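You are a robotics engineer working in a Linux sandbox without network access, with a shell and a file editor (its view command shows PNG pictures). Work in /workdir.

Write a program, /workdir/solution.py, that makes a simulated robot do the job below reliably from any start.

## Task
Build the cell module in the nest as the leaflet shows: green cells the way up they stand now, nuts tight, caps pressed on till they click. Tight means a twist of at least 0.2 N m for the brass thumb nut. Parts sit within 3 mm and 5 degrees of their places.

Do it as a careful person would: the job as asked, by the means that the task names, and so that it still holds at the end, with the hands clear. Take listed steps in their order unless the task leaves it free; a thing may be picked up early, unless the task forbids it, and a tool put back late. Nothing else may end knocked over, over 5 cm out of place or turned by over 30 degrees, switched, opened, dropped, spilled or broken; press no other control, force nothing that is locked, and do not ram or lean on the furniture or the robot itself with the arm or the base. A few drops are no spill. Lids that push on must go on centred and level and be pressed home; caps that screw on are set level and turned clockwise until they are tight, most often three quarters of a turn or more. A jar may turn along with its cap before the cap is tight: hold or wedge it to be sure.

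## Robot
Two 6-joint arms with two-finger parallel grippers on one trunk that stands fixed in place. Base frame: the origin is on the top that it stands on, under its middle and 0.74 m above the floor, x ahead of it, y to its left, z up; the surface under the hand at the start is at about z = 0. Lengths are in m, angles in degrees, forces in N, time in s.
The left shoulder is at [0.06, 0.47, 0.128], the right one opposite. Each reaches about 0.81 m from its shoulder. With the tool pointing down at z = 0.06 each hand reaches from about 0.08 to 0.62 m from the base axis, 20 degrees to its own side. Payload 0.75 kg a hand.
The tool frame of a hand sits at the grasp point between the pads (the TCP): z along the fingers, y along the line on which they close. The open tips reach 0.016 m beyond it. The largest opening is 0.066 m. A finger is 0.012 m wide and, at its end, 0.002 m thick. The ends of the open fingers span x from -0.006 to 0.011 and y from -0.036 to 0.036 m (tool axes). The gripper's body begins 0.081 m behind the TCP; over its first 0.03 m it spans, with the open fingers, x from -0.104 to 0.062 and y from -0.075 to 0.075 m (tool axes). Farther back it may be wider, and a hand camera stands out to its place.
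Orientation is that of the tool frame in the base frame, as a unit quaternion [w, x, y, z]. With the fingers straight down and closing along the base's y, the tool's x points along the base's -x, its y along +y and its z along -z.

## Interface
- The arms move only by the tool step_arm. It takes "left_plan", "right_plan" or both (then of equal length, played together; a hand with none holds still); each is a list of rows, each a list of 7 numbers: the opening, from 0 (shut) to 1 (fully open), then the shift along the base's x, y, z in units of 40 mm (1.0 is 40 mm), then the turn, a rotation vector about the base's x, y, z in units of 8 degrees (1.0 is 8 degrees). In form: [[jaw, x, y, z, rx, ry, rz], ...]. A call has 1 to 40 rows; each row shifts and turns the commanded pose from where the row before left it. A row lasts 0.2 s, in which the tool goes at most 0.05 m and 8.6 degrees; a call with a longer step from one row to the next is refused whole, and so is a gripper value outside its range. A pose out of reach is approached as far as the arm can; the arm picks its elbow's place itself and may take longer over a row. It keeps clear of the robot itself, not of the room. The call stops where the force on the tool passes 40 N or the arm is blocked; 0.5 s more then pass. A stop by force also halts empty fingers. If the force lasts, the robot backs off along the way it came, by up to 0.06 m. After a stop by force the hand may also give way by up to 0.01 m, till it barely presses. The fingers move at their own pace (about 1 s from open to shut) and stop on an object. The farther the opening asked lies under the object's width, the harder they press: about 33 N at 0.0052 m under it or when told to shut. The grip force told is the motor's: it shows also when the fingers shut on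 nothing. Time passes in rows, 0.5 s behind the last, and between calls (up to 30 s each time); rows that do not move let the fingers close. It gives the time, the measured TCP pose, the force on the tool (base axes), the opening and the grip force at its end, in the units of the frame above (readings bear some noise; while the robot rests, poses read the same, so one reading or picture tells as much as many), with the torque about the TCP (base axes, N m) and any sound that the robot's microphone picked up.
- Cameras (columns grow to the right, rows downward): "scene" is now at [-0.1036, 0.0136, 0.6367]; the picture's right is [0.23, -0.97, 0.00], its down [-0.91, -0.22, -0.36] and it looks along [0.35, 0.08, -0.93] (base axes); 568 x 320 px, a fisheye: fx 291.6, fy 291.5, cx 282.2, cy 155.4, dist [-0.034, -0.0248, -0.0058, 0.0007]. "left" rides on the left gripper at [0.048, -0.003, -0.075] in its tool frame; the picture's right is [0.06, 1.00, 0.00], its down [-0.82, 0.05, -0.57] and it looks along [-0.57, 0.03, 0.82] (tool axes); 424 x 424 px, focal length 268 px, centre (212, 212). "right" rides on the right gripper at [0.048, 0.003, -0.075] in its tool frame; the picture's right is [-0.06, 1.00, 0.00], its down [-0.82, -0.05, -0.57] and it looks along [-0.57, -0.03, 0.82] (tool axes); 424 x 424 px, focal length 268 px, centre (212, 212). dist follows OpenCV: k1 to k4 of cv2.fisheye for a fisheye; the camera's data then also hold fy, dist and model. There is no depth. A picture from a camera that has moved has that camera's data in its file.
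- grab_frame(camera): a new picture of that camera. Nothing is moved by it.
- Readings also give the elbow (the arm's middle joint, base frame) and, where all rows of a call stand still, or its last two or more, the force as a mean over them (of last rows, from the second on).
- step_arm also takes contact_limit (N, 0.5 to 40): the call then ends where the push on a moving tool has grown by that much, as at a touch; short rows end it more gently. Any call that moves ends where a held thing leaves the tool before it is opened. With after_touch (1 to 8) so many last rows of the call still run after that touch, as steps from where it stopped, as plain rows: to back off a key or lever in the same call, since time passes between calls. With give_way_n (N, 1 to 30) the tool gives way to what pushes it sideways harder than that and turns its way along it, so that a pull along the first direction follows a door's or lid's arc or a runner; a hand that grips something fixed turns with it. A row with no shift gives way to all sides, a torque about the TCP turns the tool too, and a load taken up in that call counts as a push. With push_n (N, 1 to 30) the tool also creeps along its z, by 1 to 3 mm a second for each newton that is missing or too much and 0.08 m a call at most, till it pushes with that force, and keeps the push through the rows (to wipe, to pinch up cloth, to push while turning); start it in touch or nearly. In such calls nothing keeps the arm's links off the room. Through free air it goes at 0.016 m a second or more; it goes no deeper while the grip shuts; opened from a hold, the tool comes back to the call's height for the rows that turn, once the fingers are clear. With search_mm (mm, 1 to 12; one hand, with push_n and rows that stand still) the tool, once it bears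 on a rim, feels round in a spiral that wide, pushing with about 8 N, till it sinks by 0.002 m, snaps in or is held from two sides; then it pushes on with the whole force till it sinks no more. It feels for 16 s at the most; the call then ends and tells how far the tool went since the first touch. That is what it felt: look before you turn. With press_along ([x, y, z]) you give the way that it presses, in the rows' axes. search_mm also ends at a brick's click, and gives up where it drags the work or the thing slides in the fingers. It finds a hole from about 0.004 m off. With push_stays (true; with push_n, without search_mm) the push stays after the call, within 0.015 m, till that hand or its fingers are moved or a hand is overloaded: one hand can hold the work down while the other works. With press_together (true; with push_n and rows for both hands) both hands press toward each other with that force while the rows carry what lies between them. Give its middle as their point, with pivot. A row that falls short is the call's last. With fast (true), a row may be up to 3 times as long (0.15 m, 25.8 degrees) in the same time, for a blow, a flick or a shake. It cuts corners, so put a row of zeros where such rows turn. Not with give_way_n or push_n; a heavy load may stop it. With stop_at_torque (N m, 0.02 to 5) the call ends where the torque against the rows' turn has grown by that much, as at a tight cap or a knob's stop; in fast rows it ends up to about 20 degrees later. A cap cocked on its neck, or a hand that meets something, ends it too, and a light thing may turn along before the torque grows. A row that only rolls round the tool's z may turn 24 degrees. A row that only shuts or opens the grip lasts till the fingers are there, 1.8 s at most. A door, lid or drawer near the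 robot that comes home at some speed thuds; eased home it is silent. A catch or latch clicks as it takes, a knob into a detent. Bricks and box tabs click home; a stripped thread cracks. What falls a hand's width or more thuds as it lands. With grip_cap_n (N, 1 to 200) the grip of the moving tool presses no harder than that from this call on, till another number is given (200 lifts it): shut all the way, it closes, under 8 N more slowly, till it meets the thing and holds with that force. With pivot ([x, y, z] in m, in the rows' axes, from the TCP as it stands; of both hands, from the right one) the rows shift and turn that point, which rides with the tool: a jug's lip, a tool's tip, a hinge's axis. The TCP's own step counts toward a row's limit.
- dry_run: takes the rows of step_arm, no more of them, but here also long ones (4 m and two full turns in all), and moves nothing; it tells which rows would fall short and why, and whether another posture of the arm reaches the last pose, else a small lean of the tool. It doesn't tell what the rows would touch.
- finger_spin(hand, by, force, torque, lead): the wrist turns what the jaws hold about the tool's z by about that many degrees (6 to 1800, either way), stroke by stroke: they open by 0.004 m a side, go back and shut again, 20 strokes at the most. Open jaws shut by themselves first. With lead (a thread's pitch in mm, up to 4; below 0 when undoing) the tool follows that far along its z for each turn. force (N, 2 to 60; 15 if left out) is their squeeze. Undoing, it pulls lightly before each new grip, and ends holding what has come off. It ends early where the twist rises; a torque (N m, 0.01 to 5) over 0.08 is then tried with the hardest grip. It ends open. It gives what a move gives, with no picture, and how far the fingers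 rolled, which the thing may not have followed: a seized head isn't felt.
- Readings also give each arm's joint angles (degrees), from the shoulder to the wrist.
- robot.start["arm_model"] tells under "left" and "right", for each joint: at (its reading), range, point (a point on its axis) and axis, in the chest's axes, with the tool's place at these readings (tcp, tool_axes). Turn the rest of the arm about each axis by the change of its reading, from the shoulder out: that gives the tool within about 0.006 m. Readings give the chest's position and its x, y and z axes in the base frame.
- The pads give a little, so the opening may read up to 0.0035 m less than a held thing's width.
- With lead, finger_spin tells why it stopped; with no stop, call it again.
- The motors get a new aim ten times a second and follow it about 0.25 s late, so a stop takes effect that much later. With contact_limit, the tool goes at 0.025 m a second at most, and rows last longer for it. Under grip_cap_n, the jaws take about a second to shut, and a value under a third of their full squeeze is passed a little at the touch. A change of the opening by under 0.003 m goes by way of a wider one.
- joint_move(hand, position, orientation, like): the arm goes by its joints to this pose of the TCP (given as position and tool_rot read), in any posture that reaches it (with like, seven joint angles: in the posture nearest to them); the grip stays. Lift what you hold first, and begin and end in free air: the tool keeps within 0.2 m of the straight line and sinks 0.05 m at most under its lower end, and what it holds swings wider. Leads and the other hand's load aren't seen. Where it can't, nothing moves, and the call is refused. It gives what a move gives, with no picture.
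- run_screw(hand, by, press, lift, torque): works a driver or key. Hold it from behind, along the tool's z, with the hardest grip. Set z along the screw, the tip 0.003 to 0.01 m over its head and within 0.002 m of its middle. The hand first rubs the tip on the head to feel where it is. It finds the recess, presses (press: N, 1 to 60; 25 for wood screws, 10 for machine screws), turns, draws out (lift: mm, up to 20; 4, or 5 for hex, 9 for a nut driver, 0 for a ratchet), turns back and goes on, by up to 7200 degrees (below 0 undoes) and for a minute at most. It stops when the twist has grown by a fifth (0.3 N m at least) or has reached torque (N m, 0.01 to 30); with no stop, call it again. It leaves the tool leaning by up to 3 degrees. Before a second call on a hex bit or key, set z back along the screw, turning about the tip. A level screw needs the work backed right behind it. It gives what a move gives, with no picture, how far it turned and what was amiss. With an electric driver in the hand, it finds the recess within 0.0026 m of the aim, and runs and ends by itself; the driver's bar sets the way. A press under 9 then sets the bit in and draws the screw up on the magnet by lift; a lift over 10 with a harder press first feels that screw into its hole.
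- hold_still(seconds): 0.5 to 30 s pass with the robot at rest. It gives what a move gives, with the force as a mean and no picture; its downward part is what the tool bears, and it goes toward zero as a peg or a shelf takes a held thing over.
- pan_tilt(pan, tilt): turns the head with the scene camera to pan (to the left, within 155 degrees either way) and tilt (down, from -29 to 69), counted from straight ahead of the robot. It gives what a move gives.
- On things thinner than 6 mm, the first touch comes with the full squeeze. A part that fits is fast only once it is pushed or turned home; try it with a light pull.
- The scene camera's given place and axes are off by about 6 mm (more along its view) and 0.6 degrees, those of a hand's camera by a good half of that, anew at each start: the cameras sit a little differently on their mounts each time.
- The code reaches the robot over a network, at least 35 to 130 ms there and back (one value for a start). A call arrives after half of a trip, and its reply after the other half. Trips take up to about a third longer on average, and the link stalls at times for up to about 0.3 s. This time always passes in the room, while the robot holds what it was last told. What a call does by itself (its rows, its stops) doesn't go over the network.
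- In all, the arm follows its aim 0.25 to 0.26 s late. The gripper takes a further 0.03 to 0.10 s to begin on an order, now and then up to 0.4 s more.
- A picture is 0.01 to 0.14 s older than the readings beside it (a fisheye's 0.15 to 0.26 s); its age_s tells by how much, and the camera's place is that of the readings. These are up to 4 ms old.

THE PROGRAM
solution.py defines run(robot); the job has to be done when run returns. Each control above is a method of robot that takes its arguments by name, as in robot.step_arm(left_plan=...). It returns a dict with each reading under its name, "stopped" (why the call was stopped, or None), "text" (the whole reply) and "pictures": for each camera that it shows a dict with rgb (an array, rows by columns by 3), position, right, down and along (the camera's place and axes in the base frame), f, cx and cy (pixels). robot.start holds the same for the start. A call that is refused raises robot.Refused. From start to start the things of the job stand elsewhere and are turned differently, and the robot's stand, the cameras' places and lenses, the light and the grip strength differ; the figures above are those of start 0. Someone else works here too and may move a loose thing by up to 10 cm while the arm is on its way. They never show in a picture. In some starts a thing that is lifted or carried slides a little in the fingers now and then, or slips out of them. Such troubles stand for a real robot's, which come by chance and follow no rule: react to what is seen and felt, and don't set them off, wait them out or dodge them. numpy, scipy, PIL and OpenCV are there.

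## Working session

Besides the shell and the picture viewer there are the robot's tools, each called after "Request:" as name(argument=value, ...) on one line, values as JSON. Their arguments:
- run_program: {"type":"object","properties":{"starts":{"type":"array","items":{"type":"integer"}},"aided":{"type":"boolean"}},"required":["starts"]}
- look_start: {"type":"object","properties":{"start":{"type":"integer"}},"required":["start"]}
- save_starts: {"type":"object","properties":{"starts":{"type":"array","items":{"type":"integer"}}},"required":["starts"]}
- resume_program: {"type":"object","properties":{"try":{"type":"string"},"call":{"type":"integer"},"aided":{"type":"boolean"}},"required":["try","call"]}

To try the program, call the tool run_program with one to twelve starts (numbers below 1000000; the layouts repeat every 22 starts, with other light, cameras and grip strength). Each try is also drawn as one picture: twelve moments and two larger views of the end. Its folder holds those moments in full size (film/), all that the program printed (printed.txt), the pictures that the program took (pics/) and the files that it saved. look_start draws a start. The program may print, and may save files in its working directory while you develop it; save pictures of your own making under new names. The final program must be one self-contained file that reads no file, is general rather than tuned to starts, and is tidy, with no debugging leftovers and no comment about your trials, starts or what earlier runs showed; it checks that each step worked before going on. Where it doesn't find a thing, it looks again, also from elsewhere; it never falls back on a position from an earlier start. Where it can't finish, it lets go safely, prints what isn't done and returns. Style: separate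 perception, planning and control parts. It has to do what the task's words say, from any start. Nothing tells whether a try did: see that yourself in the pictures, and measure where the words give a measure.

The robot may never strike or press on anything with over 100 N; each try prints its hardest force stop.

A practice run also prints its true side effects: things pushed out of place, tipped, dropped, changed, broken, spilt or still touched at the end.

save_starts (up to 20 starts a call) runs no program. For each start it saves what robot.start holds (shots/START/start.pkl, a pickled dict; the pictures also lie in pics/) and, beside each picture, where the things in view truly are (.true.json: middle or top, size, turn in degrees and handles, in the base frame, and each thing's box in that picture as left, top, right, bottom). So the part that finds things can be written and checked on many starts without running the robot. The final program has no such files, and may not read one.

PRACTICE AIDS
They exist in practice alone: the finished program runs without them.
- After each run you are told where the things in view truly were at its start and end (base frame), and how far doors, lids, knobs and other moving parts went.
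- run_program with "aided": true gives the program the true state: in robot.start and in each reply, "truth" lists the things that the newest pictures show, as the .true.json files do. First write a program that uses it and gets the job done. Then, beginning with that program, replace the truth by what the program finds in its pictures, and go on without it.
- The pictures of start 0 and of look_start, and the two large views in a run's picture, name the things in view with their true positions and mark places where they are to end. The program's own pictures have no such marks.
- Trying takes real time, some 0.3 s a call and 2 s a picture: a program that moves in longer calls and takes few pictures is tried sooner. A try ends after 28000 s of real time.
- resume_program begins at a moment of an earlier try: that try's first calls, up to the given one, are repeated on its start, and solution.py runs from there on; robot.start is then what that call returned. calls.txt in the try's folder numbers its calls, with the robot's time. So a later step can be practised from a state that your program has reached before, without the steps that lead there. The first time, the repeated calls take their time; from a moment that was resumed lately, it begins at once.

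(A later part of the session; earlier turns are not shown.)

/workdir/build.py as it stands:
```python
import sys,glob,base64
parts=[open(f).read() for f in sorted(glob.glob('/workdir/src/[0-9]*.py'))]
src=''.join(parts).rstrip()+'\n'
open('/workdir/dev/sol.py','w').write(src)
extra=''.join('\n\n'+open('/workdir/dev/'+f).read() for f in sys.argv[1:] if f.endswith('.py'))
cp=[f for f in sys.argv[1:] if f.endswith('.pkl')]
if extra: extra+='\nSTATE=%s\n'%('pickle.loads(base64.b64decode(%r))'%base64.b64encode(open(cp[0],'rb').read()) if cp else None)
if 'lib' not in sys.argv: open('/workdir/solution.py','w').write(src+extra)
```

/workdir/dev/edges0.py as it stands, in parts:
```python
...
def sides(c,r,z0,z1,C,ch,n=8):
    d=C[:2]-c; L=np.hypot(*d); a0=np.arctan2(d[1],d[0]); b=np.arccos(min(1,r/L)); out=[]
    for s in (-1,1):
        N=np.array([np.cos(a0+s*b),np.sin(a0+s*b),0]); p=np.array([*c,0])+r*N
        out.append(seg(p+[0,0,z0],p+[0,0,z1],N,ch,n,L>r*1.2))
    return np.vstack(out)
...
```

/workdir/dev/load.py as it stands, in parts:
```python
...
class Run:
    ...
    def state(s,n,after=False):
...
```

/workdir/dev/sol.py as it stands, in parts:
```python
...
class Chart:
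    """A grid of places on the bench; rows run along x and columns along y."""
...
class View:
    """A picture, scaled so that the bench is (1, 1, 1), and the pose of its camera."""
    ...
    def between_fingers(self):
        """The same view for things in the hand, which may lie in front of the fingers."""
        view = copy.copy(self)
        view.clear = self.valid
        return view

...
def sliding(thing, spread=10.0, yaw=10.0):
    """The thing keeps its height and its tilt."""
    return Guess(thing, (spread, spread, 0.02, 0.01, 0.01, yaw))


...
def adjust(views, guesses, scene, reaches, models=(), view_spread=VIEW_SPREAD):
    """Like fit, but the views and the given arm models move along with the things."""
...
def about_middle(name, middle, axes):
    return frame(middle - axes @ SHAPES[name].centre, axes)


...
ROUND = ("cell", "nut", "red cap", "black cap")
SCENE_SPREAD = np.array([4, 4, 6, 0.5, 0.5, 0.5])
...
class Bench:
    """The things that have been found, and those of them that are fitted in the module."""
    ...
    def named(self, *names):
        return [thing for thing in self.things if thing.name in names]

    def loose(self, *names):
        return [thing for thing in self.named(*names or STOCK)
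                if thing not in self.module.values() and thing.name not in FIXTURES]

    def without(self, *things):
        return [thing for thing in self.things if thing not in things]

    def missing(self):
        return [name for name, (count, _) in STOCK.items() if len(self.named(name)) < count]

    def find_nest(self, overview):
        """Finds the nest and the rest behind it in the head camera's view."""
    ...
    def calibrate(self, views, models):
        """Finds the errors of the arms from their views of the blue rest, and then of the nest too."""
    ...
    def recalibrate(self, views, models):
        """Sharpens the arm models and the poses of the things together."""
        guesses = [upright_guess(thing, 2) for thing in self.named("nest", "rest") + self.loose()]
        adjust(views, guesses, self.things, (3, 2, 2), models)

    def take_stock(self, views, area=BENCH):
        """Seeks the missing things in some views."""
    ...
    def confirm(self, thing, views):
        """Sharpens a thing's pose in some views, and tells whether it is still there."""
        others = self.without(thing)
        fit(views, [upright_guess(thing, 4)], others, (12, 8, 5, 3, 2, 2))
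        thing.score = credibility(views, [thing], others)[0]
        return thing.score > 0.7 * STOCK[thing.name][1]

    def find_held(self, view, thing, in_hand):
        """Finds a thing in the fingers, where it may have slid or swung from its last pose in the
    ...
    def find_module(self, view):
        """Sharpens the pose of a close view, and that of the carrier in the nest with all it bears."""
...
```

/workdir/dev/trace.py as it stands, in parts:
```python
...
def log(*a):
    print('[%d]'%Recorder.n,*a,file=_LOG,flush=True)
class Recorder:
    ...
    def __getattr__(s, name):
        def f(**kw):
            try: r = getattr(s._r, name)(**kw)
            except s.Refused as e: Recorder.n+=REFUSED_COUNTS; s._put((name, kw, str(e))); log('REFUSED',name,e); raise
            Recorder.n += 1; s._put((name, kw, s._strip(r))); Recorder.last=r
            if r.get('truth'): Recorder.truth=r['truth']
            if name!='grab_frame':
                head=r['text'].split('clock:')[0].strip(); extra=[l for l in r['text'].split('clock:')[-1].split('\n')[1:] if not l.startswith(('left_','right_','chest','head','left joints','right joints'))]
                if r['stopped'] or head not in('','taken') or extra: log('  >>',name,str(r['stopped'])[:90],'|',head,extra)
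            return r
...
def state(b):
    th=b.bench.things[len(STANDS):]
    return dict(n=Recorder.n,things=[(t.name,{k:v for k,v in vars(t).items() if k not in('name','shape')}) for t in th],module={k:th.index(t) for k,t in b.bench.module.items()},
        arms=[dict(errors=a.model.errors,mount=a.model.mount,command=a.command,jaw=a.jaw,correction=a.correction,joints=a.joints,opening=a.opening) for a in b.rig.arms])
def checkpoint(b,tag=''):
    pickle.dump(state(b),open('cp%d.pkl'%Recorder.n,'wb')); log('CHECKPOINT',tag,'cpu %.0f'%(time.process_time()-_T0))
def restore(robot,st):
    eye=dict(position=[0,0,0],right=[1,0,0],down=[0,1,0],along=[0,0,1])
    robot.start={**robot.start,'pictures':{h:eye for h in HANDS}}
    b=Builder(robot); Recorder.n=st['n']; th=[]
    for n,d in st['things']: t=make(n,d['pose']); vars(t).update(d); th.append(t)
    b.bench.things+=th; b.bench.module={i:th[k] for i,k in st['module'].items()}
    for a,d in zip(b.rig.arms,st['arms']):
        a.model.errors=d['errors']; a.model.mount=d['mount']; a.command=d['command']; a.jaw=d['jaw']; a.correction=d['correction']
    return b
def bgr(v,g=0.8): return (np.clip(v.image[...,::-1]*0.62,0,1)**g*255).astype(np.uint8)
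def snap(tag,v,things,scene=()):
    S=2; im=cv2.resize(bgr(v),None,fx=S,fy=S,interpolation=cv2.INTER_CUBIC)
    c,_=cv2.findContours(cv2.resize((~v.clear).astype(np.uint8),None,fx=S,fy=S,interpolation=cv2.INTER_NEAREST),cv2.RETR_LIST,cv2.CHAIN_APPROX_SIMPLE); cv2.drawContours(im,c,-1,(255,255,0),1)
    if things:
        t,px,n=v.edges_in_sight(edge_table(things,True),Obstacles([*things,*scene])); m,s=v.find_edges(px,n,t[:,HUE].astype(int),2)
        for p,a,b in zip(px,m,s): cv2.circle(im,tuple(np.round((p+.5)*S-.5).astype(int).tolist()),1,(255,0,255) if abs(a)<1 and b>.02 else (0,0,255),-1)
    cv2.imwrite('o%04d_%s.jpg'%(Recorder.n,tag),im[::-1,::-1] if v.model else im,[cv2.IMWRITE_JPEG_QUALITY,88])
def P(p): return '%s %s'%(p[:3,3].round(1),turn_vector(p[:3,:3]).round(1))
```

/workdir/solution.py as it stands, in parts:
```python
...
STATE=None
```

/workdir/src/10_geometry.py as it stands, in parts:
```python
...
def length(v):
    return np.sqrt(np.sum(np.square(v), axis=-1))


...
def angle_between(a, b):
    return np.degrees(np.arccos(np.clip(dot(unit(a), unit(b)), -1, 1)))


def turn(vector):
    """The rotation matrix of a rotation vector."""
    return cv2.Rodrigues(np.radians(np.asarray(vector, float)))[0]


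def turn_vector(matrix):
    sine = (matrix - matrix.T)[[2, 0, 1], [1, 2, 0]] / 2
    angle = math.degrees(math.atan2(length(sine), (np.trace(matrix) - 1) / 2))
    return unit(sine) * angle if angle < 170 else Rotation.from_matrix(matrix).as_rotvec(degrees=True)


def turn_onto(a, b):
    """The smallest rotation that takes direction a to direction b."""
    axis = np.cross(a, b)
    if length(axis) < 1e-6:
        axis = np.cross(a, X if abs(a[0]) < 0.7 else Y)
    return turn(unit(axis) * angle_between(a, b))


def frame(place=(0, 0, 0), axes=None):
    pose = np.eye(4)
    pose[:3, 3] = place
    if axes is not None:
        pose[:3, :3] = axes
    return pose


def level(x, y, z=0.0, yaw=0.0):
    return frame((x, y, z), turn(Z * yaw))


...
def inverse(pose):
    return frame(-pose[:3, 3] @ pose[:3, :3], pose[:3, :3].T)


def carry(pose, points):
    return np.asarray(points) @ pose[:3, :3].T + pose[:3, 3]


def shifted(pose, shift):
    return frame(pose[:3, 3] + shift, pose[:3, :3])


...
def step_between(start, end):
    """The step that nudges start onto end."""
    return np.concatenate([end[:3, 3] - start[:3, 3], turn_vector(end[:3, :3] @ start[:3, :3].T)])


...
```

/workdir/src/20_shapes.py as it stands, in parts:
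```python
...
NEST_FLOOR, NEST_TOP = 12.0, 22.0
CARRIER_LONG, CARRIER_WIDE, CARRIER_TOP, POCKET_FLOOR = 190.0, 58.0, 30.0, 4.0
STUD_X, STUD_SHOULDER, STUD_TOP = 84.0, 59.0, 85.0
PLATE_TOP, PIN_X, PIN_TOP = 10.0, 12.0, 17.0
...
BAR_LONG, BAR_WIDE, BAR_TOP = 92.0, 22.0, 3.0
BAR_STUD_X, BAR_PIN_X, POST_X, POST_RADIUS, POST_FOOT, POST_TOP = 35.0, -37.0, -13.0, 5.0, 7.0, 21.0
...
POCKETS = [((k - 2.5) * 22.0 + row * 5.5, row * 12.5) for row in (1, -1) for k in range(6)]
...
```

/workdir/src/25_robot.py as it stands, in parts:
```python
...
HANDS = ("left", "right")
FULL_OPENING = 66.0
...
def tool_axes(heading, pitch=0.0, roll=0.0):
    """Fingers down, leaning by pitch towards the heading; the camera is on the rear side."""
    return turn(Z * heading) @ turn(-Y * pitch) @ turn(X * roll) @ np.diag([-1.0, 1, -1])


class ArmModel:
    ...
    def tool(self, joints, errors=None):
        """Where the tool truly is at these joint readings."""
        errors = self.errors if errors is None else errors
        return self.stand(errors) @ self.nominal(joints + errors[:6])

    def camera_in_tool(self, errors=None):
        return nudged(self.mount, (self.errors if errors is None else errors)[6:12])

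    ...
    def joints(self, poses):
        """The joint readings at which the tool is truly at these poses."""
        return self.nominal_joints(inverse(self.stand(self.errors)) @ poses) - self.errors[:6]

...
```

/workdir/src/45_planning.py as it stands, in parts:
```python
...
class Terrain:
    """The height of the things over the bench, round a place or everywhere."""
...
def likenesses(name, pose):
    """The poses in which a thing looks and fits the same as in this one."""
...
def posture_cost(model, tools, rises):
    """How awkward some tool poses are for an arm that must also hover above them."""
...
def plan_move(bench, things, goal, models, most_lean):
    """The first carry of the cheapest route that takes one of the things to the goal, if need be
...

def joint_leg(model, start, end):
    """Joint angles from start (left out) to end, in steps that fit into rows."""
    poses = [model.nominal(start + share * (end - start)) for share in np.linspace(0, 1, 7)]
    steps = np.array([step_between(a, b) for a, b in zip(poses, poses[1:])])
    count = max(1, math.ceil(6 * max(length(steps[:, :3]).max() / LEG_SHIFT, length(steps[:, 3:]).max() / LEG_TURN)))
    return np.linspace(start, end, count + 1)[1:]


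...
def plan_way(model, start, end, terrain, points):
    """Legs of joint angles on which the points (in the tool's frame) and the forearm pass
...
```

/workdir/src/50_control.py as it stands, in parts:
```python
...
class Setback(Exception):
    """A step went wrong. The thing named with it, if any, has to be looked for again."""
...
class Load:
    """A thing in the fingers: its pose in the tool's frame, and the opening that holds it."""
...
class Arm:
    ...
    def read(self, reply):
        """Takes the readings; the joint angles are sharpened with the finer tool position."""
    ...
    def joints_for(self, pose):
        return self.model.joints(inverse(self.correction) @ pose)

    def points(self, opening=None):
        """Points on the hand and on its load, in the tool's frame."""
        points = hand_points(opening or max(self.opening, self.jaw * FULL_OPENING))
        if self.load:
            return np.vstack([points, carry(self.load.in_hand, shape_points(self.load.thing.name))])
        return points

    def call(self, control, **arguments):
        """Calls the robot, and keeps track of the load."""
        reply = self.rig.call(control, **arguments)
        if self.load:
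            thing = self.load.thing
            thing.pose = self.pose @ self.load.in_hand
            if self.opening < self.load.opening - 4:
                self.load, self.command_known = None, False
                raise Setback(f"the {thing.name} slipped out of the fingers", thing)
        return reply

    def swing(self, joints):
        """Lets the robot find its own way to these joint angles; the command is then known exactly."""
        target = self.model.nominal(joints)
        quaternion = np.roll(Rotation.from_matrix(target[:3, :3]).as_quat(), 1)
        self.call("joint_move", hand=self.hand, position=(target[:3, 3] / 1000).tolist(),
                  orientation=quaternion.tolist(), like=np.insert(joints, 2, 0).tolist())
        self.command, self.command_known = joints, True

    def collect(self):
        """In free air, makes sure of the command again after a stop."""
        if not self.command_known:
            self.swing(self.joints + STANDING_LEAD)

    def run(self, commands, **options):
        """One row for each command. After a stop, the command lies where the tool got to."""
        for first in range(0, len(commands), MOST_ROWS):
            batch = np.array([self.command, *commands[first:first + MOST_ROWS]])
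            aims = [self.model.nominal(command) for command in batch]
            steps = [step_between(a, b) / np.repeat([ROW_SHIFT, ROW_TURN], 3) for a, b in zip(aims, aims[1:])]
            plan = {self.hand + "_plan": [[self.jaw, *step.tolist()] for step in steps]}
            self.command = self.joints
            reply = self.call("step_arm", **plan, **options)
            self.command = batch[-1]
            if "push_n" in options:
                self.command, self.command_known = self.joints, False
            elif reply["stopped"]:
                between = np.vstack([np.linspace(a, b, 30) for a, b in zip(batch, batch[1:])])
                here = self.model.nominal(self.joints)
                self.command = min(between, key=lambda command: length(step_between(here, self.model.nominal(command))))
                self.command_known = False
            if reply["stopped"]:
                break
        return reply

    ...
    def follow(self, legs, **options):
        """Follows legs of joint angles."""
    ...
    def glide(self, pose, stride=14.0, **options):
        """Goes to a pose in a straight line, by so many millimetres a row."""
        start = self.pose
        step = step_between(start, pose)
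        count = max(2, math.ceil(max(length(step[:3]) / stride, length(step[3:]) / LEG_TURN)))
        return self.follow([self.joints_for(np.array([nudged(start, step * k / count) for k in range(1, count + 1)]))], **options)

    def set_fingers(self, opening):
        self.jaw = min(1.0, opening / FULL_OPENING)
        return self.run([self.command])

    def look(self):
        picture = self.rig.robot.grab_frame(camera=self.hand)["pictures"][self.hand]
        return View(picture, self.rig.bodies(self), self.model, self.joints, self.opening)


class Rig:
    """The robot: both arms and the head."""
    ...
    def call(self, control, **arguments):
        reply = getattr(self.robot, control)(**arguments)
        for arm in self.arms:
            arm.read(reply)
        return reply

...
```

```bash
cd /workdir && mkdir -p bak && cp -r src bak/src_01 && python - <<'E'
s=open('src/50_control.py').read()
s=s.replace('''                self.load, self.command_known = None, False
''','''                self.load, self.command, self.command_known = None, self.joints, False
''')
s=s.replace('''            self.command = self.joints
            reply = self.call("step_arm"''','''            reply = self.call("step_arm"''')
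open('src/50_control.py','w').write(s)
E
rm src/60_job.py
cat > src/48_seats.py <<'E'
# ======================================================================================
# Planning: the module as the leaflet shows it
# ======================================================================================


class Seat:
    """A place in the module: the part's pose in the frame of what bears it, the height above
    that pose at which it first meets something, and the height at which it is let go."""

    def __init__(self, name, bearer, pose, mouth, release, most_lean):
        self.name, self.bearer, self.pose = name, bearer, pose
        self.mouth, self.release, self.most_lean = mouth, release, most_lean

    def goal(self, bench):
        return bench.named(self.bearer)[0].pose @ self.pose


PLATE_Z, BAR_Z = STUD_SHOULDER, STUD_SHOULDER + PLATE_TOP
BAR_X = STUD_X - BAR_STUD_X
SEATS = [Seat("carrier", "nest", level(0, 0, NEST_FLOOR), NEST_TOP - NEST_FLOOR, 0, 45),
         *(Seat("cell", "carrier", level(x, y, POCKET_FLOOR), CARRIER_TOP - POCKET_FLOOR, 15, 50) for x, y in POCKETS),
         Seat("plate", "carrier", level(0, 0, PLATE_Z), STUD_TOP - PLATE_Z, 0, 45),
         Seat("copper bar", "carrier", level(-BAR_X, 0, BAR_Z, 180), STUD_TOP - BAR_Z, 0, 40),
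         Seat("aluminium bar", "carrier", level(BAR_X, 0, BAR_Z), STUD_TOP - BAR_Z, 0, 40),
         *(Seat("nut", "carrier", level(x, 0, BAR_Z + BAR_TOP), STUD_TOP - BAR_Z - BAR_TOP, 0, 3) for x in (-STUD_X, STUD_X)),
         *(Seat(name, "carrier", level(side * (BAR_X + POST_X), 0, BAR_Z + POST_FOOT), POST_TOP - POST_FOOT, 0, 35)
           for name, side in (("black cap", -1), ("red cap", 1)))]


def like_pose(thing, goal, like):
    """The pose that is as good as the goal for a thing, and is turned most like a given one."""
    if thing.name in ROUND:
        upright = turn_onto(like[:3, 2], goal[:3, 2] * np.sign(like[:3, 2] @ goal[:3, 2])) @ like[:3, :3]
        return about_middle(thing.name, carry(goal, thing.shape.centre), upright)
    return min(likenesses(thing.name, goal), key=lambda pose: length(step_between(pose, like)))


E
cat > src/60_handling.py <<'E'
# ======================================================================================
# Control: handling things
# ======================================================================================

PARKED = (260, 470, 260, 0, 0, 0)
TOUCH = 16


def mirrored(side, x, y, z, heading, pitch, roll):
    return frame((x, side * y, z), tool_axes(side * heading, pitch, side * roll))


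class Handler:
    """Takes things up, carries them and puts them down, and checks each step in the pictures."""

    def __init__(self, rig, bench):
        self.rig, self.bench = rig, bench

    def surroundings(self, arm):
        return self.bench.without(arm.load and arm.load.thing)

    def go(self, arm, pose):
        """Takes an arm through free air to a pose."""
        arm.collect()
        arm.correction = np.eye(4)
        legs = plan_way(arm.model, arm.joints, arm.joints_for(pose), Terrain(self.surroundings(arm)), arm.points())
        if legs is None:
            raise Setback("there is no free way for the arm")
        if arm.follow(legs)["stopped"]:
            raise Setback("the arm was stopped on its way")

    def park(self, arm):
        parked = mirrored(arm.model.side, *PARKED)
        if length(step_between(arm.pose, parked)) > 30:
            self.go(arm, parked)

    def travel(self, arm, pose):
        """The same as go, once the other arm is out of the way."""
        self.park(self.rig.other(arm))
        self.go(arm, pose)

    def hover(self, arm, pose, opening=None):
        return Terrain(self.surroundings(arm), pose[:3, 3]).hover(pose, arm.points(opening))

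    def rise(self, arm):
        arm.glide(self.hover(arm, arm.pose))
        arm.collect()

    def pick(self, move):
        arm, thing = self.rig.arms[move.arm], move.thing
        thing.pose = move.start
        arm.jaw = min(1.0, (move.opening + 10) / FULL_OPENING)
        above = self.hover(arm, thing.pose @ move.grip, move.opening)
        height = above[2, 3] - (thing.pose @ move.grip)[2, 3]
        self.travel(arm, shifted(above, -0.6 * height * above[:3, 2] * (1, 1, 0)))
        if not self.bench.confirm(thing, [arm.look()]):
            raise Setback(f"the {thing.name} is not where it was", thing)
        grasp = thing.pose @ move.grip
        arm.jaw = move.opening / FULL_OPENING
        for up, stride in ((height, 14), (min(height - 10, 24), 14), (5, 10), (0, 10)):
            if arm.glide(shifted(grasp, Z * up), stride)["stopped"]:
                raise Setback(f"the hand met something on its way to the {thing.name}", thing)
        arm.set_fingers(0)
        if abs(arm.opening - move.width + 1.5) > 3.5:
            arm.set_fingers(move.opening)
            raise Setback(f"the fingers missed the {thing.name}", thing)
        offset = inverse(arm.pose) @ grasp
        in_hand = frame(offset[:3, 3] * (1, 0, 1), turn(turn_vector(offset[:3, :3]) * Y)) @ inverse(move.grip)
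        arm.load = Load(thing, in_hand, arm.opening)
        self.rise(arm)
        return arm

    def sight(self, arm):
        """Looks at the thing in the hand and at the module below it."""
        view, load = arm.look(), arm.load
        load.in_hand, share = self.bench.find_held(view, load.thing, load.in_hand)
        self.bench.find_module(view)
        arm.correction = view.tool @ inverse(arm.model.tool(arm.joints))
        load.thing.pose = view.tool @ load.in_hand
        return view, share

    def bring(self, arm, pose, stride=14.0, **options):
        """Glides until the load has a pose."""
        return arm.glide(pose @ inverse(arm.load.in_hand), stride, **options)

    def lower(self, arm, pose):
        """Lowers the load gently towards a pose, as far as it will go."""
        for _ in range(3):
            height = arm.pose[2, 3]
            if not self.bring(arm, pose, 3, contact_limit=TOUCH)["stopped"] or height - arm.pose[2, 3] < 1:
                break

    def let_go(self, arm, opening):
        arm.load = None
        arm.set_fingers(opening)
        self.rise(arm)

    def set_down(self, arm, move):
        """Puts the load down on the bench."""
        thing = arm.load.thing
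        self.travel(arm, self.hover(arm, move.end @ inverse(arm.load.in_hand)))
        self.sight(arm)
        for up in (14, 5):
            self.bring(arm, shifted(move.end, Z * up))
        self.lower(arm, shifted(move.end, -Z))
        self.let_go(arm, move.release)
        thing.pose = move.end

    def line_up(self, arm, goal, mouth):
        """Brings the load to just above its mouth, in line with the goal."""
        self.bring(arm, shifted(goal(), Z * (mouth + 14)))
        self.sight(arm)
        for up in (8, 5.5, 4):
            self.bring(arm, shifted(goal(), Z * (mouth + up)))
            if length(step_between(goal(), arm.load.thing.pose)[:2]) < 0.8:
                break

    def insert(self, arm, move, seat):
        """Lowers the load into its seat, up to the height at which it is let go."""
        thing = arm.load.thing

        def goal():
            return like_pose(thing, seat.goal(self.bench), move.end)

        self.travel(arm, self.hover(arm, shifted(goal(), Z * seat.mouth) @ inverse(arm.load.in_hand)))
        self.sight(arm)
        for _ in range(5):
            self.line_up(arm, goal, seat.mouth)
            self.lower(arm, shifted(goal(), Z * (seat.release - 2)))
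            self.sight(arm)
            miss = step_between(goal(), thing.pose)
            if miss[2] < seat.release + 4.5 and length(miss[:2]) < 7:
                return goal()
            arm.glide(shifted(arm.pose, Z * (seat.mouth + 20 - miss[2])))
            arm.collect()
        raise Setback(f"the {thing.name} does not go into its seat")


E
cat > src/70_job.py <<'E'
# ======================================================================================
# Control: the job
# ======================================================================================

# Where the left hand looks from: x, y, z, heading, pitch and roll. The right hand mirrors it.
SURVEY = ((220, 120, 270, 0, -30, 0), (240, 200, 190, -35, 5, 25), (340, 160, 160, -70, 25, -20),
          (260, 130, 200, -95, 10, 20), (140, 200, 220, -90, -30, 0), (150, 140, 240, -175, -15, 0),
          (220, 360, 270, -120, -30, 0), (380, 280, 270, -170, -30, 0), (380, 40, 270, -170, -30, 0),
          (460, 200, 270, 90, -30, 0), (380, 440, 270, 150, -30, 0), (400, 400, 270, 30, -10, 0))


class Builder:
    """Does the job."""

    def __init__(self, robot):
        self.rig, self.bench = Rig(robot), Bench()
        self.handler = Handler(self.rig, self.bench)

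    def tour(self, arm, stations):
        views = []
        for station in stations:
            arm.swing(arm.model.joints(mirrored(arm.model.side, *station)))
            arm.set_fingers(FULL_OPENING)
            views.append(arm.look())
        arm.swing(arm.model.joints(mirrored(arm.model.side, *PARKED)))
        return views

    def survey(self):
        for arm in self.rig.arms:
            self.tour(arm, [])
        self.rig.call("pan_tilt", pan=0, tilt=62)
        self.rig.call("hold_still", seconds=0.5)
        overview = self.rig.look()
        self.bench.find_nest(overview)
        views = [view for arm in self.rig.arms for view in self.tour(arm, SURVEY)]
        self.bench.calibrate(views, self.rig.models)
        adjust([overview], [sliding(mark, 0.01, 0.01) for mark in self.bench.named("nest", "rest")], [], (4, 3, 2, 2),
               view_spread=SCENE_SPREAD)
        self.bench.take_stock([overview, *views])
        self.bench.recalibrate(views, self.rig.models)

    def search(self, place):
        """Looks round a place from several sides for the things that are missing."""
        views = []
        for number, pose in viewpoints(place, self.rig.models):
            arm = self.rig.arms[number]
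            arm.jaw = 1.0
            self.handler.travel(arm, pose)
            views.append(arm.look())
        self.bench.take_stock(views, Chart(place[:2] - 170, place[:2] + 170, 2.0))

    def advance(self, number):
        """Makes one carry towards filling a seat."""
        seat = SEATS[number]
        move = plan_move(self.bench, self.bench.loose(seat.name), shifted(seat.goal(self.bench), Z * seat.release),
                         self.rig.models, seat.most_lean)
        arm = self.handler.pick(move)
        if not move.final:
            return self.handler.set_down(arm, move)
        goal = self.handler.insert(arm, move, seat)
        self.handler.let_go(arm, move.release)
        move.thing.pose = goal
        self.bench.module[number] = move.thing

    def recover(self, setback):
        for arm in self.rig.arms:
            if not arm.load and arm.pose[2, 3] < 200:
                self.handler.rise(arm)
        if setback.thing:
            self.bench.things.remove(setback.thing)
            self.search(setback.thing.centre)

    def fill(self, number):
        for _ in range(6):
            try:
                self.advance(number)
            except Setback as setback:
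                self.recover(setback)
            if number in self.bench.module:
                return True
        return False
E
python - <<'E'
s=open('/workdir/src/50_control.py').read()
s=s.replace('''    def look(self):
        return View(self.robot''','''    def other(self, arm):
        return self.arms[1 - self.arms.index(arm)]

    def look(self):
        return View(self.robot''')
open('/workdir/src/50_control.py','w').write(s)
s=open('/workdir/src/45_planning.py').read()
s=s.replace('''def joint_leg(''','''def viewpoints(place, models, distance=250.0, count=4, first=0.0):
    """Arms and tool poses from which the hand cameras see a place from different sides."""
    chosen = []
    for side in first + np.arange(count) * 360 / count:
        options = []
        for number, model in enumerate(models):
            for heading, pitch in itertools.product(side + np.arange(-30, 31, 15), (-45, -35, -20, -5)):
                camera = frame(axes=tool_axes(heading, pitch)) @ model.camera_in_tool()
                pose = frame(place * (1, 1, 0) + 30 * Z - distance * camera[:3, 2] - camera[:3, 3], tool_axes(heading, pitch))
                cost = posture_cost(model, pose[None], 10)[0] + abs(heading - side) / 60 + abs(pitch + 5) / 40
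                if chosen and chosen[-1][0] != number:
                    cost += 0.5
                options.append((cost, number, pose))
        cost, number, pose = min(options, key=lambda option: option[0])
        if cost < np.inf:
            chosen.append((number, pose))
    return sorted(chosen, key=lambda entry: entry[0])


def joint_leg(''')
open('/workdir/src/45_planning.py','w').write(s)
E
python build.py lib; cd dev; python - <<'E'
from load import *
r=Run('016_start1'); b=r.state(101)
m=b.rig.models[0]; print(m.camera_in_tool())
for p in [(200,0),(400,300),(100,-250),(550,500),(30,200)]:
    for n,pose in viewpoints(np.array([*p,0.]),b.rig.models): print(p,n,pose[:3,3].round(),b.rig.models[n].joints(pose).round())
E
```

```text
[[  0.06  -0.82  -0.57  47.14]
 [  1.     0.05   0.03  -7.12]
 [  0.    -0.57   0.82 -76.56]
 [  0.     0.     0.     1.  ]]
(200, 0) 0 [199.  85. 166.] [ 71.  14.  84.  -3.  88. -15.]
(200, 0) 1 [114.   7. 167.] [83. 26. 65.  3. 89. 82.]
(200, 0) 1 [193. -86. 167.] [ 73.  13.  84.  -4.  86. -17.]
(200, 0) 1 [286.  -7. 167.] [  67.   32.   54.   -7.   90. -113.]
(400, 300) 0 [315. 299. 166.] [ 32.  -6. 109.   1.  82.  35.]
(400, 300) 0 [401. 215. 166.] [ 35.  11.  87.   3.  79. 128.]
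(400, 300) 0 [485. 301. 166.] [  23.   16.   80.   -3.   80. -153.]
(400, 300) 0 [399. 385. 166.] [ 17.  -0. 102.  -6.  80. -68.]
(100, -250) 1 [  14. -243.  167.] [ 98. -23. 124.   3.  77.  97.]
(100, -250) 1 [  93. -336.  167.] [ 79. -39. 135.  -3.  88. -11.]
(100, -250) 1 [ 186. -257.  167.] [  64.  -21.  123.   -7.   75. -115.]
(100, -250) 1 [  84. -165.  167.] [ 85. -11. 114.  -0.  72. 160.]
(550, 500) 0 [465. 499. 166.] [-4. 13. 85. -1. 88. -0.]
(550, 500) 0 [551. 415. 166.] [ 4. 27. 63.  4. 90. 98.]
(550, 500) 0 [595. 489. 183.] [ -4.  22.  70.   6.  70. 163.]
(550, 500) 0 [549. 585. 166.] [-11.  29.  60.  -6.  90. -98.]
(30, 200) 0 [-55. 199. 166.] [110. -12. 115.   4.  76. 112.]
(30, 200) 0 [ 53. 119. 166.] [  92.   -3.  106.   -3.   73. -159.]
(30, 200) 0 [115. 201. 166.] [ 82. -15. 118.  -6.  77. -93.]
(30, 200) 0 [ 29. 285. 166.] [ 99. -28. 129.  -0.  85.  12.]
```

```bash
cd /workdir && python - <<'E'
s=open('dev/trace.py').read()
s=s.replace("correction=a.correction,joints=a.joints,opening=a.opening) for a in b.rig.arms])","correction=a.correction,joints=a.joints,opening=a.opening,known=a.command_known,load=a.load and (th.index(a.load.thing),a.load.in_hand,a.load.opening)) for a in b.rig.arms])")
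s=s.replace("a.correction=d['correction']\n    return b","a.correction=d['correction']; a.command_known=d.get('known',True)\n        if d.get('load'): a.load=Load(th[d['load'][0]],*d['load'][1:])\n    return b")
s+='''
def wrap(cls,name):
    def deco(f):
        orig=getattr(cls,name) if isinstance(cls,type) else cls[name]
        g=lambda *a,**k: f(orig,*a,**k)
        if isinstance(cls,type): setattr(cls,name,g)
        else: cls[name]=g
        return f
    return deco
CUR=dict(goal=None)
@wrap(globals(),'plan_move')
def _(orig,bench,things,goal,*a,**k):
    m=orig(bench,things,goal,*a,**k)
    if m is None: log('PLAN NONE',things[0].name,[P(t.pose) for t in things])
    else: log('PLAN',m.thing.name,HANDS[m.arm],'cost %.2f'%m.cost,'final' if m.final else 'via '+P(m.end),P(m.start),'lean %.0f %.0f'%tuple(angle_between((p@m.grip)[:3,2],-Z) for p in(m.start,m.end)),'grip',P(m.grip),'open %.0f %.0f'%(m.opening,m.release))
    return m
@wrap(globals(),'like_pose')
def _(orig,*a):
    CUR['goal']=orig(*a); return CUR['goal']
def off(arm): return step_between(CUR['goal'],arm.load.thing.pose) if CUR['goal'] is not None and arm.load else None
@wrap(Handler,'sight')
def _(orig,s,arm,*a,**k):
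    g0=arm.load.in_hand; v,share=orig(s,arm,*a,**k); t=arm.load.thing
    snap('sight',v.between_fingers(),[t,*s.bench.named('nest','rest'),*s.bench.module.values()],[v.fingers,*s.bench.things])
    log('  sight %.2f'%share,'moved',step_between(g0,arm.load.in_hand),'slack',v.slack[:3],'off',off(arm)); return v,share
@wrap(Handler,'bring')
def _(orig,s,arm,*a,**k):
    r=orig(s,arm,*a,**k); log('    bring',off(arm),arm.force); return r
@wrap(Bench,'confirm')
def _(orig,s,t,views):
    p=t.pose; ok=orig(s,t,views); snap('confirm',views[-1],[t],s.things); log('  confirm',t.name,ok,'%.2f'%t.score,step_between(p,t.pose)); return ok
@wrap(Builder,'recover')
def _(orig,s,e):
    log('SETBACK',e); return orig(s,e)
@wrap(Bench,'take_stock')
def _(orig,s,views,*a,**k):
    before=list(s.things); r=orig(s,views,*a,**k)
    if len(before)>8:
        for t in s.things:
            if t not in before: log('  found',t.name,'%.2f'%t.score,P(t.pose))
    log('  missing',s.missing()); return r
'''
s=s.replace("log('  >>',name,str(r['stopped'])[:90],'|',head,extra)","log('  >>',name,str(r['stopped'])[:75] if name=='step_arm' and len(extra)==1 and not head and r['stopped'] else (head,extra))")
open('dev/trace.py','w').write(s)
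E
cat > dev/x_job.py <<'E'
UPTO=13
def run(robot):
    robot=Recorder(robot)
    if STATE: b=restore(robot,STATE)
    else: b=Builder(robot); b.survey()
    while len(b.bench.module)<UPTO:
        checkpoint(b,len(b.bench.module))
        try:
            if not b.fill(len(b.bench.module)): break
        except Exception: log(traceback.format_exc()); break
    checkpoint(b,len(b.bench.module))
E
python build.py trace.py x_job.py && python -c "import solution" && rm -f log.txt
```

```text
(no output)
```

Request:
run_program(starts=[1,3,8,9])

```text
start 1: the program ran to its end; ended at 514 s after 363 calls; force stops 0; side effects: none; picture: runs/017_start1/film.png
truly, at the start (base frame, m): black cell carrier middle [0.143, -0.121, 0.042], turned 132.0 degrees; green battery cell middle [0.201, 0.065, 0.033], turned -137.0 degrees; green battery cell middle [0.453, 0.21, 0.033], turned 90.0 degrees; green battery cell middle [0.435, 0.281, 0.033], turned 5.0 degrees; green battery cell middle [0.49, 0.178, 0.033], turned -32.0 degrees; green battery cell middle [0.157, 0.144, 0.033], turned 141.0 degrees; green battery cell middle [0.548, 0.218, 0.033], turned -25.0 degrees; green battery cell middle [0.16, 0.053, 0.033], turned -56.0 degrees; green battery cell middle [0.235, 0.168, 0.033], turned 67.0 degrees; green battery cell middle [0.369, 0.143, 0.033], turned 157.0 degrees; green battery cell middle [0.335, 0.404, 0.033], turned 35.0 degrees; green battery cell middle [0.49, 0.221, 0.033], turned -5.0 degrees; green battery cell middle [0.3, 0.36, 0.033], turned -81.0 degrees; black top plate middle [0.342, -0.382, 0.009], turned -52.0 degrees; aluminium busbar middle [0.34, -0.157, 0.017], turned -71.0 degrees; copper busbar middle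 [0.431, 0.031, 0.025], turned -90.0 degrees
truly, at the end (base frame, m): black cell carrier middle [0.275, 0.0, 0.054], turned 90.0 degrees; green battery cell middle [0.288, -0.038, 0.049], turned -149.0 degrees; green battery cell middle [0.263, 0.039, 0.049], turned 61.0 degrees; green battery cell middle [0.287, 0.028, 0.049], turned -27.0 degrees; green battery cell middle [0.263, 0.061, 0.049], turned -156.0 degrees; green battery cell middle [0.263, -0.005, 0.049], turned 140.0 degrees; green battery cell middle [0.288, -0.06, 0.049], turned -66.0 degrees; green battery cell middle [0.287, -0.016, 0.049], turned -77.0 degrees; green battery cell middle [0.263, -0.027, 0.049], turned 62.0 degrees; green battery cell middle [0.262, 0.017, 0.049], turned 129.0 degrees; green battery cell middle [0.288, 0.05, 0.049], turned -14.0 degrees; green battery cell middle [0.288, 0.006, 0.049], turned -33.0 degrees; green battery cell middle [0.263, -0.049, 0.049], turned -138.0 degrees; black top plate middle [0.342, -0.382, 0.009], turned -52.0 degrees; aluminium busbar middle [0.34, -0.157, 0.017], turned -71.0 degrees; copper busbar middle [0.431, 0.031, 0.025], turned -90.0 degrees

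start 3: the program ran to its end; ended at 502 s after 371 calls; force stops 0; side effects: none; picture: runs/017_start3/film.png
truly, at the start (base frame, m): black cell carrier middle [0.312, -0.268, 0.042], turned -87.0 degrees; green battery cell middle [0.143, 0.09, 0.033], turned -117.0 degrees; green battery cell middle [0.456, 0.247, 0.033], turned 112.0 degrees; green battery cell middle [0.113, 0.235, 0.033], turned -32.0 degrees; green battery cell middle [0.161, -0.005, 0.033], turned -54.0 degrees; green battery cell middle [0.152, 0.25, 0.033], turned -168.0 degrees; green battery cell middle [0.21, 0.127, 0.033], turned 86.0 degrees; green battery cell middle [0.335, 0.234, 0.038], turned -37.0 degrees; green battery cell middle [0.433, 0.175, 0.033], turned 6.0 degrees; green battery cell middle [0.185, 0.211, 0.033], turned 96.0 degrees; green battery cell middle [0.365, 0.408, 0.033], turned -129.0 degrees; green battery cell middle [0.225, 0.347, 0.033], turned -153.0 degrees; green battery cell middle [0.488, 0.01, 0.033], turned 96.0 degrees; black top plate middle [0.193, -0.173, 0.009], turned 110.0 degrees; aluminium busbar middle [0.344, 0.095, 0.022], turned 74.0 degrees; copper busbar middle [0.388, -0.1, 0.017], turned 84.0 degrees
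truly, at the end (base frame, m): black cell carrier middle [0.275, -0.001, 0.054], turned -90.0 degrees; green battery cell middle [0.288, -0.039, 0.049], turned -132.0 degrees; green battery cell middle [0.288, 0.005, 0.049], turned 81.0 degrees; green battery cell middle [0.263, -0.006, 0.049], turned -29.0 degrees; green battery cell middle [0.288, -0.017, 0.049], turned -72.0 degrees; green battery cell middle [0.288, 0.027, 0.049], turned -159.0 degrees; green battery cell middle [0.263, 0.038, 0.049], turned 84.0 degrees; green battery cell middle [0.263, -0.028, 0.049], turned -82.0 degrees; green battery cell middle [0.288, 0.049, 0.049], turned -6.0 degrees; green battery cell middle [0.263, 0.016, 0.049], turned 96.0 degrees; green battery cell middle [0.288, -0.061, 0.049], turned 168.0 degrees; green battery cell middle [0.262, 0.06, 0.049], turned 85.0 degrees; green battery cell middle [0.263, -0.05, 0.049], turned 61.0 degrees; black top plate middle [0.193, -0.173, 0.009], turned 110.0 degrees; aluminium busbar middle [0.344, 0.095, 0.022], turned 74.0 degrees; copper busbar middle [0.388, -0.1, 0.017], turned 84.0 degrees

start 8: the program ran to its end; ended at 445 s after 325 calls; force stops 0; side effects: none; picture: runs/017_start8/film.png
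truly, at the start (base frame, m): black cell carrier middle [0.155, -0.309, 0.042], turned 160.0 degrees; green battery cell middle [0.453, 0.195, 0.033], turned -46.0 degrees; green battery cell middle [0.187, 0.146, 0.033], turned -180.0 degrees; green battery cell middle [0.499, 0.288, 0.033], turned -142.0 degrees; green battery cell middle [0.269, 0.146, 0.033], turned -158.0 degrees; green battery cell middle [0.118, 0.238, 0.033], turned -127.0 degrees; green battery cell middle [0.19, 0.233, 0.033], turned -43.0 degrees; green battery cell middle [0.182, -0.012, 0.033], turned 14.0 degrees; green battery cell middle [0.211, 0.387, 0.033], turned 166.0 degrees; green battery cell middle [0.199, 0.278, 0.033], turned 32.0 degrees; green battery cell middle [0.454, 0.155, 0.033], turned -99.0 degrees; green battery cell middle [0.333, 0.407, 0.033], turned -3.0 degrees; green battery cell middle [0.188, 0.336, 0.033], turned -31.0 degrees; black top plate middle [0.388, -0.364, 0.009], turned -92.0 degrees; aluminium busbar middle [0.283, -0.179, 0.011], turned 115.0 degrees; copper busbar middle [0.41, 0.001, 0.023], turned -174.0 degrees
truly, at the end (base frame, m): black cell carrier middle [0.275, -0.001, 0.054], turned -90.0 degrees; green battery cell middle [0.263, -0.028, 0.049], turned -74.0 degrees; green battery cell middle [0.287, 0.005, 0.049], turned -161.0 degrees; green battery cell middle [0.262, 0.016, 0.049], turned 172.0 degrees; green battery cell middle [0.262, 0.06, 0.049], turned 96.0 degrees; green battery cell middle [0.287, 0.027, 0.049], turned -108.0 degrees; green battery cell middle [0.287, -0.018, 0.049], turned -59.0 degrees; green battery cell middle [0.287, 0.049, 0.049], turned 28.0 degrees; green battery cell middle [0.262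, -0.05, 0.049], turned 107.0 degrees; green battery cell middle [0.287, -0.061, 0.049], turned 5.0 degrees; green battery cell middle [0.262, -0.007, 0.049], turned -114.0 degrees; green battery cell middle [0.262, 0.038, 0.049], turned -49.0 degrees; green battery cell middle [0.287, -0.039, 0.049], turned -64.0 degrees; black top plate middle [0.388, -0.364, 0.009], turned -92.0 degrees; aluminium busbar middle [0.283, -0.179, 0.011], turned 115.0 degrees; copper busbar middle [0.41, 0.001, 0.023], turned -174.0 degrees

start 9: the program ran to its end; ended at 569 s after 385 calls; force stops 0; side effects: none; picture: runs/017_start9/film.png
truly, at the start (base frame, m): black cell carrier middle [0.218, -0.28, 0.042], turned -81.0 degrees; green battery cell middle [0.132, 0.276, 0.033], turned -153.0 degrees; green battery cell middle [0.283, 0.134, 0.033], turned -161.0 degrees; green battery cell middle [0.157, 0.136, 0.033], turned -174.0 degrees; green battery cell middle [0.492, 0.055, 0.033], turned 145.0 degrees; green battery cell middle [0.231, 0.256, 0.033], turned 108.0 degrees; green battery cell middle [0.565, 0.281, 0.033], turned -159.0 degrees; green battery cell middle [0.496, 0.263, 0.033], turned -110.0 degrees; green battery cell middle [0.173, 0.35, 0.033], turned -72.0 degrees; green battery cell middle [0.217, 0.298, 0.033], turned -7.0 degrees; green battery cell middle [0.549, 0.151, 0.033], turned 52.0 degrees; green battery cell middle [0.213, -0.026, 0.033], turned 29.0 degrees; green battery cell middle [0.209, -0.092, 0.033], turned 51.0 degrees; black top plate middle [0.446, -0.345, 0.009], turned 120.0 degrees; aluminium busbar middle [0.432, -0.178, 0.011], turned 9.0 degrees; copper busbar middle [0.458, 0.122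, 0.016], turned 6.0 degrees
truly, at the end (base frame, m): black cell carrier middle [0.274, -0.001, 0.054], turned -90.0 degrees; green battery cell middle [0.287, 0.027, 0.049], turned -135.0 degrees; green battery cell middle [0.262, -0.006, 0.049], turned -157.0 degrees; green battery cell middle [0.286, 0.049, 0.049], turned -151.0 degrees; green battery cell middle [0.287, -0.061, 0.049], turned 97.0 degrees; green battery cell middle [0.287, 0.005, 0.049], turned 93.0 degrees; green battery cell middle [0.262, 0.016, 0.049], turned 154.0 degrees; green battery cell middle [0.262, -0.05, 0.049], turned 114.0 degrees; green battery cell middle [0.262, 0.038, 0.049], turned -87.0 degrees; green battery cell middle [0.262, 0.06, 0.049], turned -127.0 degrees; green battery cell middle [0.263, -0.028, 0.049], turned 3.0 degrees; green battery cell middle [0.286, -0.039, 0.049], turned 9.0 degrees; green battery cell middle [0.287, -0.017, 0.049], turned 47.0 degrees; black top plate middle [0.446, -0.345, 0.009], turned 120.0 degrees; aluminium busbar middle [0.432, -0.178, 0.011], turned 9.0 degrees; copper busbar middle [0.458, 0.121, 0.016], turned 9.0 degrees
```

```bash
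cd /workdir; for s in 1 3 8 9; do echo == $s; grep -c sight runs/017_start$s/log.txt; grep -E "SETBACK|>>|found|via|Trace|missing" runs/017_start$s/log.txt | cut -c1-170; tail -1 runs/017_start$s/log.txt; done; sed -n 1,40p runs/017_start8/log.txt | cut -c1-200
```

```text
== 1
45
[79]   missing []
[95]   >> step_arm stopped in row 6 (right hand): the force on the tool changed by as much as 
[96]   >> step_arm stopped in row 3 (right hand): the force on the tool changed by as much as 
[104]   >> step_arm stopped in row 6 (right hand): the force on the tool changed by as much as 
[228]   >> step_arm stopped in row 8 (left hand): the held thing left the tool; the commanded p
[228] SETBACK the cell slipped out of the fingers
[239]   found cell 0.83 [308.8 387.2   9.7] [-80.6  61.   80.8]
[239]   missing []
[308]   >> step_arm stopped in row 5 (left hand): the force on the tool changed by as much as w
[363] CHECKPOINT 13 cpu 103
== 3
51
[79]   missing []
[243]   >> step_arm stopped in row 6 (left hand): the force on the tool changed by as much as w
[253]   >> step_arm stopped in row 6 (left hand): the force on the tool changed by as much as w
[279]   >> step_arm stopped in row 6 (left hand): the force on the tool changed by as much as w
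[287]   >> step_arm stopped in row 8 (left hand): the force on the tool changed by as much as w
[295]   >> step_arm stopped in row 7 (left hand): the force on the tool changed by as much as w
[305]   >> step_arm stopped in row 6 (left hand): the force on the tool changed by as much as w
[371] CHECKPOINT 13 cpu 105
== 8
41
[79]   missing []
[188]   >> step_arm stopped in row 8 (left hand): the force on the tool changed by as much as w
[189]   >> step_arm stopped in row 4 (left hand): the force on the tool changed by as much as w
[325] CHECKPOINT 13 cpu 98
== 9
42
[79]   missing []
[144] SETBACK the cell slipped out of the fingers
[145]   >> step_arm stopped in row 2 (left hand): the held thing left the tool; the commanded p
[155]   found cell 0.65 [210.9 -26.1   0.2] [ 0.6  0.1 -0. ]
[155]   missing []
[191]   >> step_arm stopped in row 5 (right hand): the force on the tool changed by as much as 
[228]   >> step_arm stopped in row 8 (left hand): the held thing left the tool; the commanded p
[228] SETBACK the cell slipped out of the fingers
[239]   found cell 0.77 [423.3 147.1   9.1] [-38.5  84.6  38.2]
[239]   missing []
[350] PLAN cell left cost 10.51 via [102.  116.5   0. ] [   0.    0. -165.] [423.3 147.1   9.1] [-38.6  84.6  38.1] lean 16 75 grip [-9.  0. 64.] [  0. 105.   0.] open 32
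[385] CHECKPOINT 13 cpu 107
[79]   missing []
[79] CHECKPOINT 0 cpu 48
[79] PLAN carrier right cost 0.02 final [ 155.3 -311.8    0. ] [ -0.   -0.  160.7] lean 0 0 grip [-2.5  0.  32. ] [180.   0.   0.] open 66 66
[81]   confirm carrier True 0.58 [ 0.21 -0.2  -0.01 -0.    0.   -0.12]
[89]   sight 0.76 moved [-0.66  0.24  0.74  0.22 -0.1  -0.15] slack [-0.03  0.   -0.01] off [ 0.14 -1.43 49.89 -0.47 -0.17  0.08]
[90]     bring [-0.55 -0.56 22.59 -0.31  0.09  0.22] [0.  1.7 1.4]
[91]   sight 0.76 moved [-0.07 -0.05  0.06  0.1  -0.03  0.01] slack [0.18 0.07 0.91] off [-0.48 -0.06 23.59 -0.1   0.07  0.27]
[92]     bring [-0.21 -1.18 14.66 -0.24  0.21 -0.2 ] [-2.2 -6.9 -0.8]
[93]     bring [ 0.17 -0.91 13.79 -0.19  0.18  0.01] [ 1.   2.1 -4.6]
[94]     bring [ 0.47 -0.46 13.74 -0.05  0.1   0.01] [ 4.3  7.5 -2.5]
[95]     bring [-0.47  0.32  1.02 -0.15 -0.15  0.04] [ 0.9 -0.9  8.9]
[96]   sight 0.80 moved [-0.27  0.09  0.07 -0.13 -0.53 -0.01] slack [-0.19 -0.38 -0.77] off [-0.55  0.05 -0.74  0.36 -0.12 -0.16]
[98] CHECKPOINT 1 cpu 51
[98] PLAN cell left cost 0.00 final [180.1 -14.3   0. ] [ -0.   0. -75.] lean 0 0 grip [ 2.5  0.  63. ] [  0. 180.   0.] open 32 32
[101]   confirm cell True 0.56 [-0.38  1.26 -0.    0.   -0.    0.  ]
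[109]   sight 0.52 moved [-0.13  0.11 -0.57 -0.27 -0.21 -0.01] slack [ 0.03 -0.33  0.5 ] off [-0.63  0.38 68.6   0.37  0.03  0.22]
[110]     bring [-0.01 -0.35 40.43 -0.07 -0.12 -0.01] [ 2.  -1.9  5. ]
[111]   sight 0.49 moved [-0.    0.05 -0.42 -0.1  -0.23 -0.  ] slack [-0.06 -0.53  0.77] off [ 0.06 -0.55 41.13 -0.22 -0.35  0.04]
[112]     bring [-0.14 -1.06 34.   -0.15 -0.21 -0.04] [ 0.8 -1.4  3.2]
[113]     bring [-0.16 -1.34 30.82 -0.04 -0.04 -0.2 ] [ 1.4 -1.3  4.2]
[114]     bring [ 0.8  -0.3  30.07 -0.09  0.16  0.03] [  5.7 -10.8   0. ]
[115]     bring [ 0.02 -0.26 12.79 -0.18  0.09  0.08] [ 1.1 -1.7  4.2]
[116]   sight 0.45 moved [ 0.01  0.02 -0.09  0.03  0.01  0.  ] slack [-0.15 -0.15  0.67] off [-0.19  0.02 12.79 -0.24  0.19  0.11]
[118] CHECKPOINT 2 cpu 56
[118] PLAN cell left cost 0.00 final [113.3 234.6   0. ] [  0.  -0. -75.] lean 0 0 grip [ 2.5  0.  63. ] [  0. 180.   0.] open 32 32
[120]   confirm cell True 0.45 [ 0.37  0.27 -0.   -0.    0.    0.  ]
[128]   sight 0.53 moved [ 0.76 -0.26 -0.04  0.11 -0.05 -0.01] slack [-0.25 -0.05  0.5 ] off [-0.5   0.84 82.09 -0.16  0.23  0.17]
[129]     bring [ 0.78 -2.31 39.06 -0.25 -0.02 -0.12] [ 1.4 -2.1  4.3]
[130]   sight 0.47 moved [ 0.13 -0.42 -0.15  0.36  0.   -0.01] slack [0.18 0.21 0.48] off [ 0.16 -2.18 39.12 -0.46  0.51 -0.18]
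[131]     bring [ 0.51 -1.16 35.64 -0.09 -0.18  0.3 ] [  5.9 -10.9   2.9]
[132]     bring [-0.61 -0.82 31.15 -0.13  0.01 -0.38] [  6.7 -11.2   2.1]
[133]     bring [-0.38 -0.35 30.08 -0.06 -0.03 -0.16] [-2.1  6.4 -0.1]
[134]     bring [ 0.04 -0.69 13.4  -0.04 -0.08 -0.03] [ 0.7 -2.6  4.9]
[135]   sight 0.38 moved [ 3.71  0.47 -0.04 -0.32  4.04  0.05] slack [0.15 0.13 0.71] off [-1.19  2.83 13.65  3.66  1.6  -0.06]
[137] CHECKPOINT 3 cpu 60
[137] PLAN cell left cost 0.00 final [183.2 143.4   0. ] [  0.   0. -75.] lean 0 0 grip [ 2.5  0.  63. ] [  0. 180.   0.] open 32 32
[139]   confirm cell True 0.41 [ 0.21  0.51 -0.   -0.    0.    0.  ]
[147]   sight 0.52 moved [ 0.45 -0.04 -0.24 -0.06 -0.07  0.  ] slack [-0.3   0.1   0.43] off [-0.5   1.99 81.6  -0.13  0.   -0.09]
[148]     bring [ 0.83 -1.22 40.51 -0.25 -0.17  0.21] [ 2.2 -1.1  3.3]
[149]   sight 0.43 moved [ 0.01 -0.21 -0.06 -0.02 -0.15  0.  ] slack [-0.34  0.21  0.26] off [ 0.51 -0.88 40.32 -0.28 -0.24  0.21]
```

```bash
cd /workdir && cat > build.py <<'E'
import sys,glob,base64,zlib,pickle
parts=[open(f).read() for f in sorted(glob.glob('/workdir/src/[0-9]*.py'))]
src=''.join(parts).rstrip()+'\n'
open('/workdir/dev/sol.py','w').write(src)
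extra=''.join('\n\n'+open('/workdir/dev/'+f).read() for f in sys.argv[1:] if f.endswith('.py'))
cp=[open(f,'rb').read() for f in sys.argv[1:] if f.endswith('.pkl')]
if extra: extra+='\nSTATES=[pickle.loads(s) for s in pickle.loads(zlib.decompress(base64.b64decode(%r)))]\n'%base64.b64encode(zlib.compress(pickle.dumps(cp)))
extra+=''.join(a+'\n' for a in sys.argv[1:] if '=' in a)
if 'lib' not in sys.argv: open('/workdir/solution.py','w').write(src+extra)
E
python - <<'E'
s=open('/workdir/dev/trace.py').read()
s+='''
def begin(robot):
    robot=Recorder(robot)
    if robot.start['clock']>1:
        j=np.concatenate([np.delete(robot.start[h+'_joint angles'],2) for h in HANDS])
        return restore(robot,min(STATES,key=lambda st:np.abs(np.concatenate([a['joints'] for a in st['arms']])-j).sum()))
    b=Builder(robot); b.survey(); return b
'''
open('/workdir/dev/trace.py','w').write(s)
s=open('/workdir/dev/x_job.py').read()
s=s.replace('''    robot=Recorder(robot)
    if STATE: b=restore(robot,STATE)
    else: b=Builder(robot); b.survey()
''','    b=begin(robot)\n')
open('/workdir/dev/x_job.py','w').write(s)
E
python build.py trace.py x_job.py runs/017_start1/cp363.pkl runs/017_start3/cp371.pkl runs/017_start8/cp325.pkl runs/017_start9/cp385.pkl UPTO=16; python -c "import solution"; rm -f log.txt; tail -3 runs/017_start8/calls.txt | cut -c1-200
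```

```text
323 442.2 s grab_frame
324 443.9 s step_arm
325 445.2 s step_arm
```

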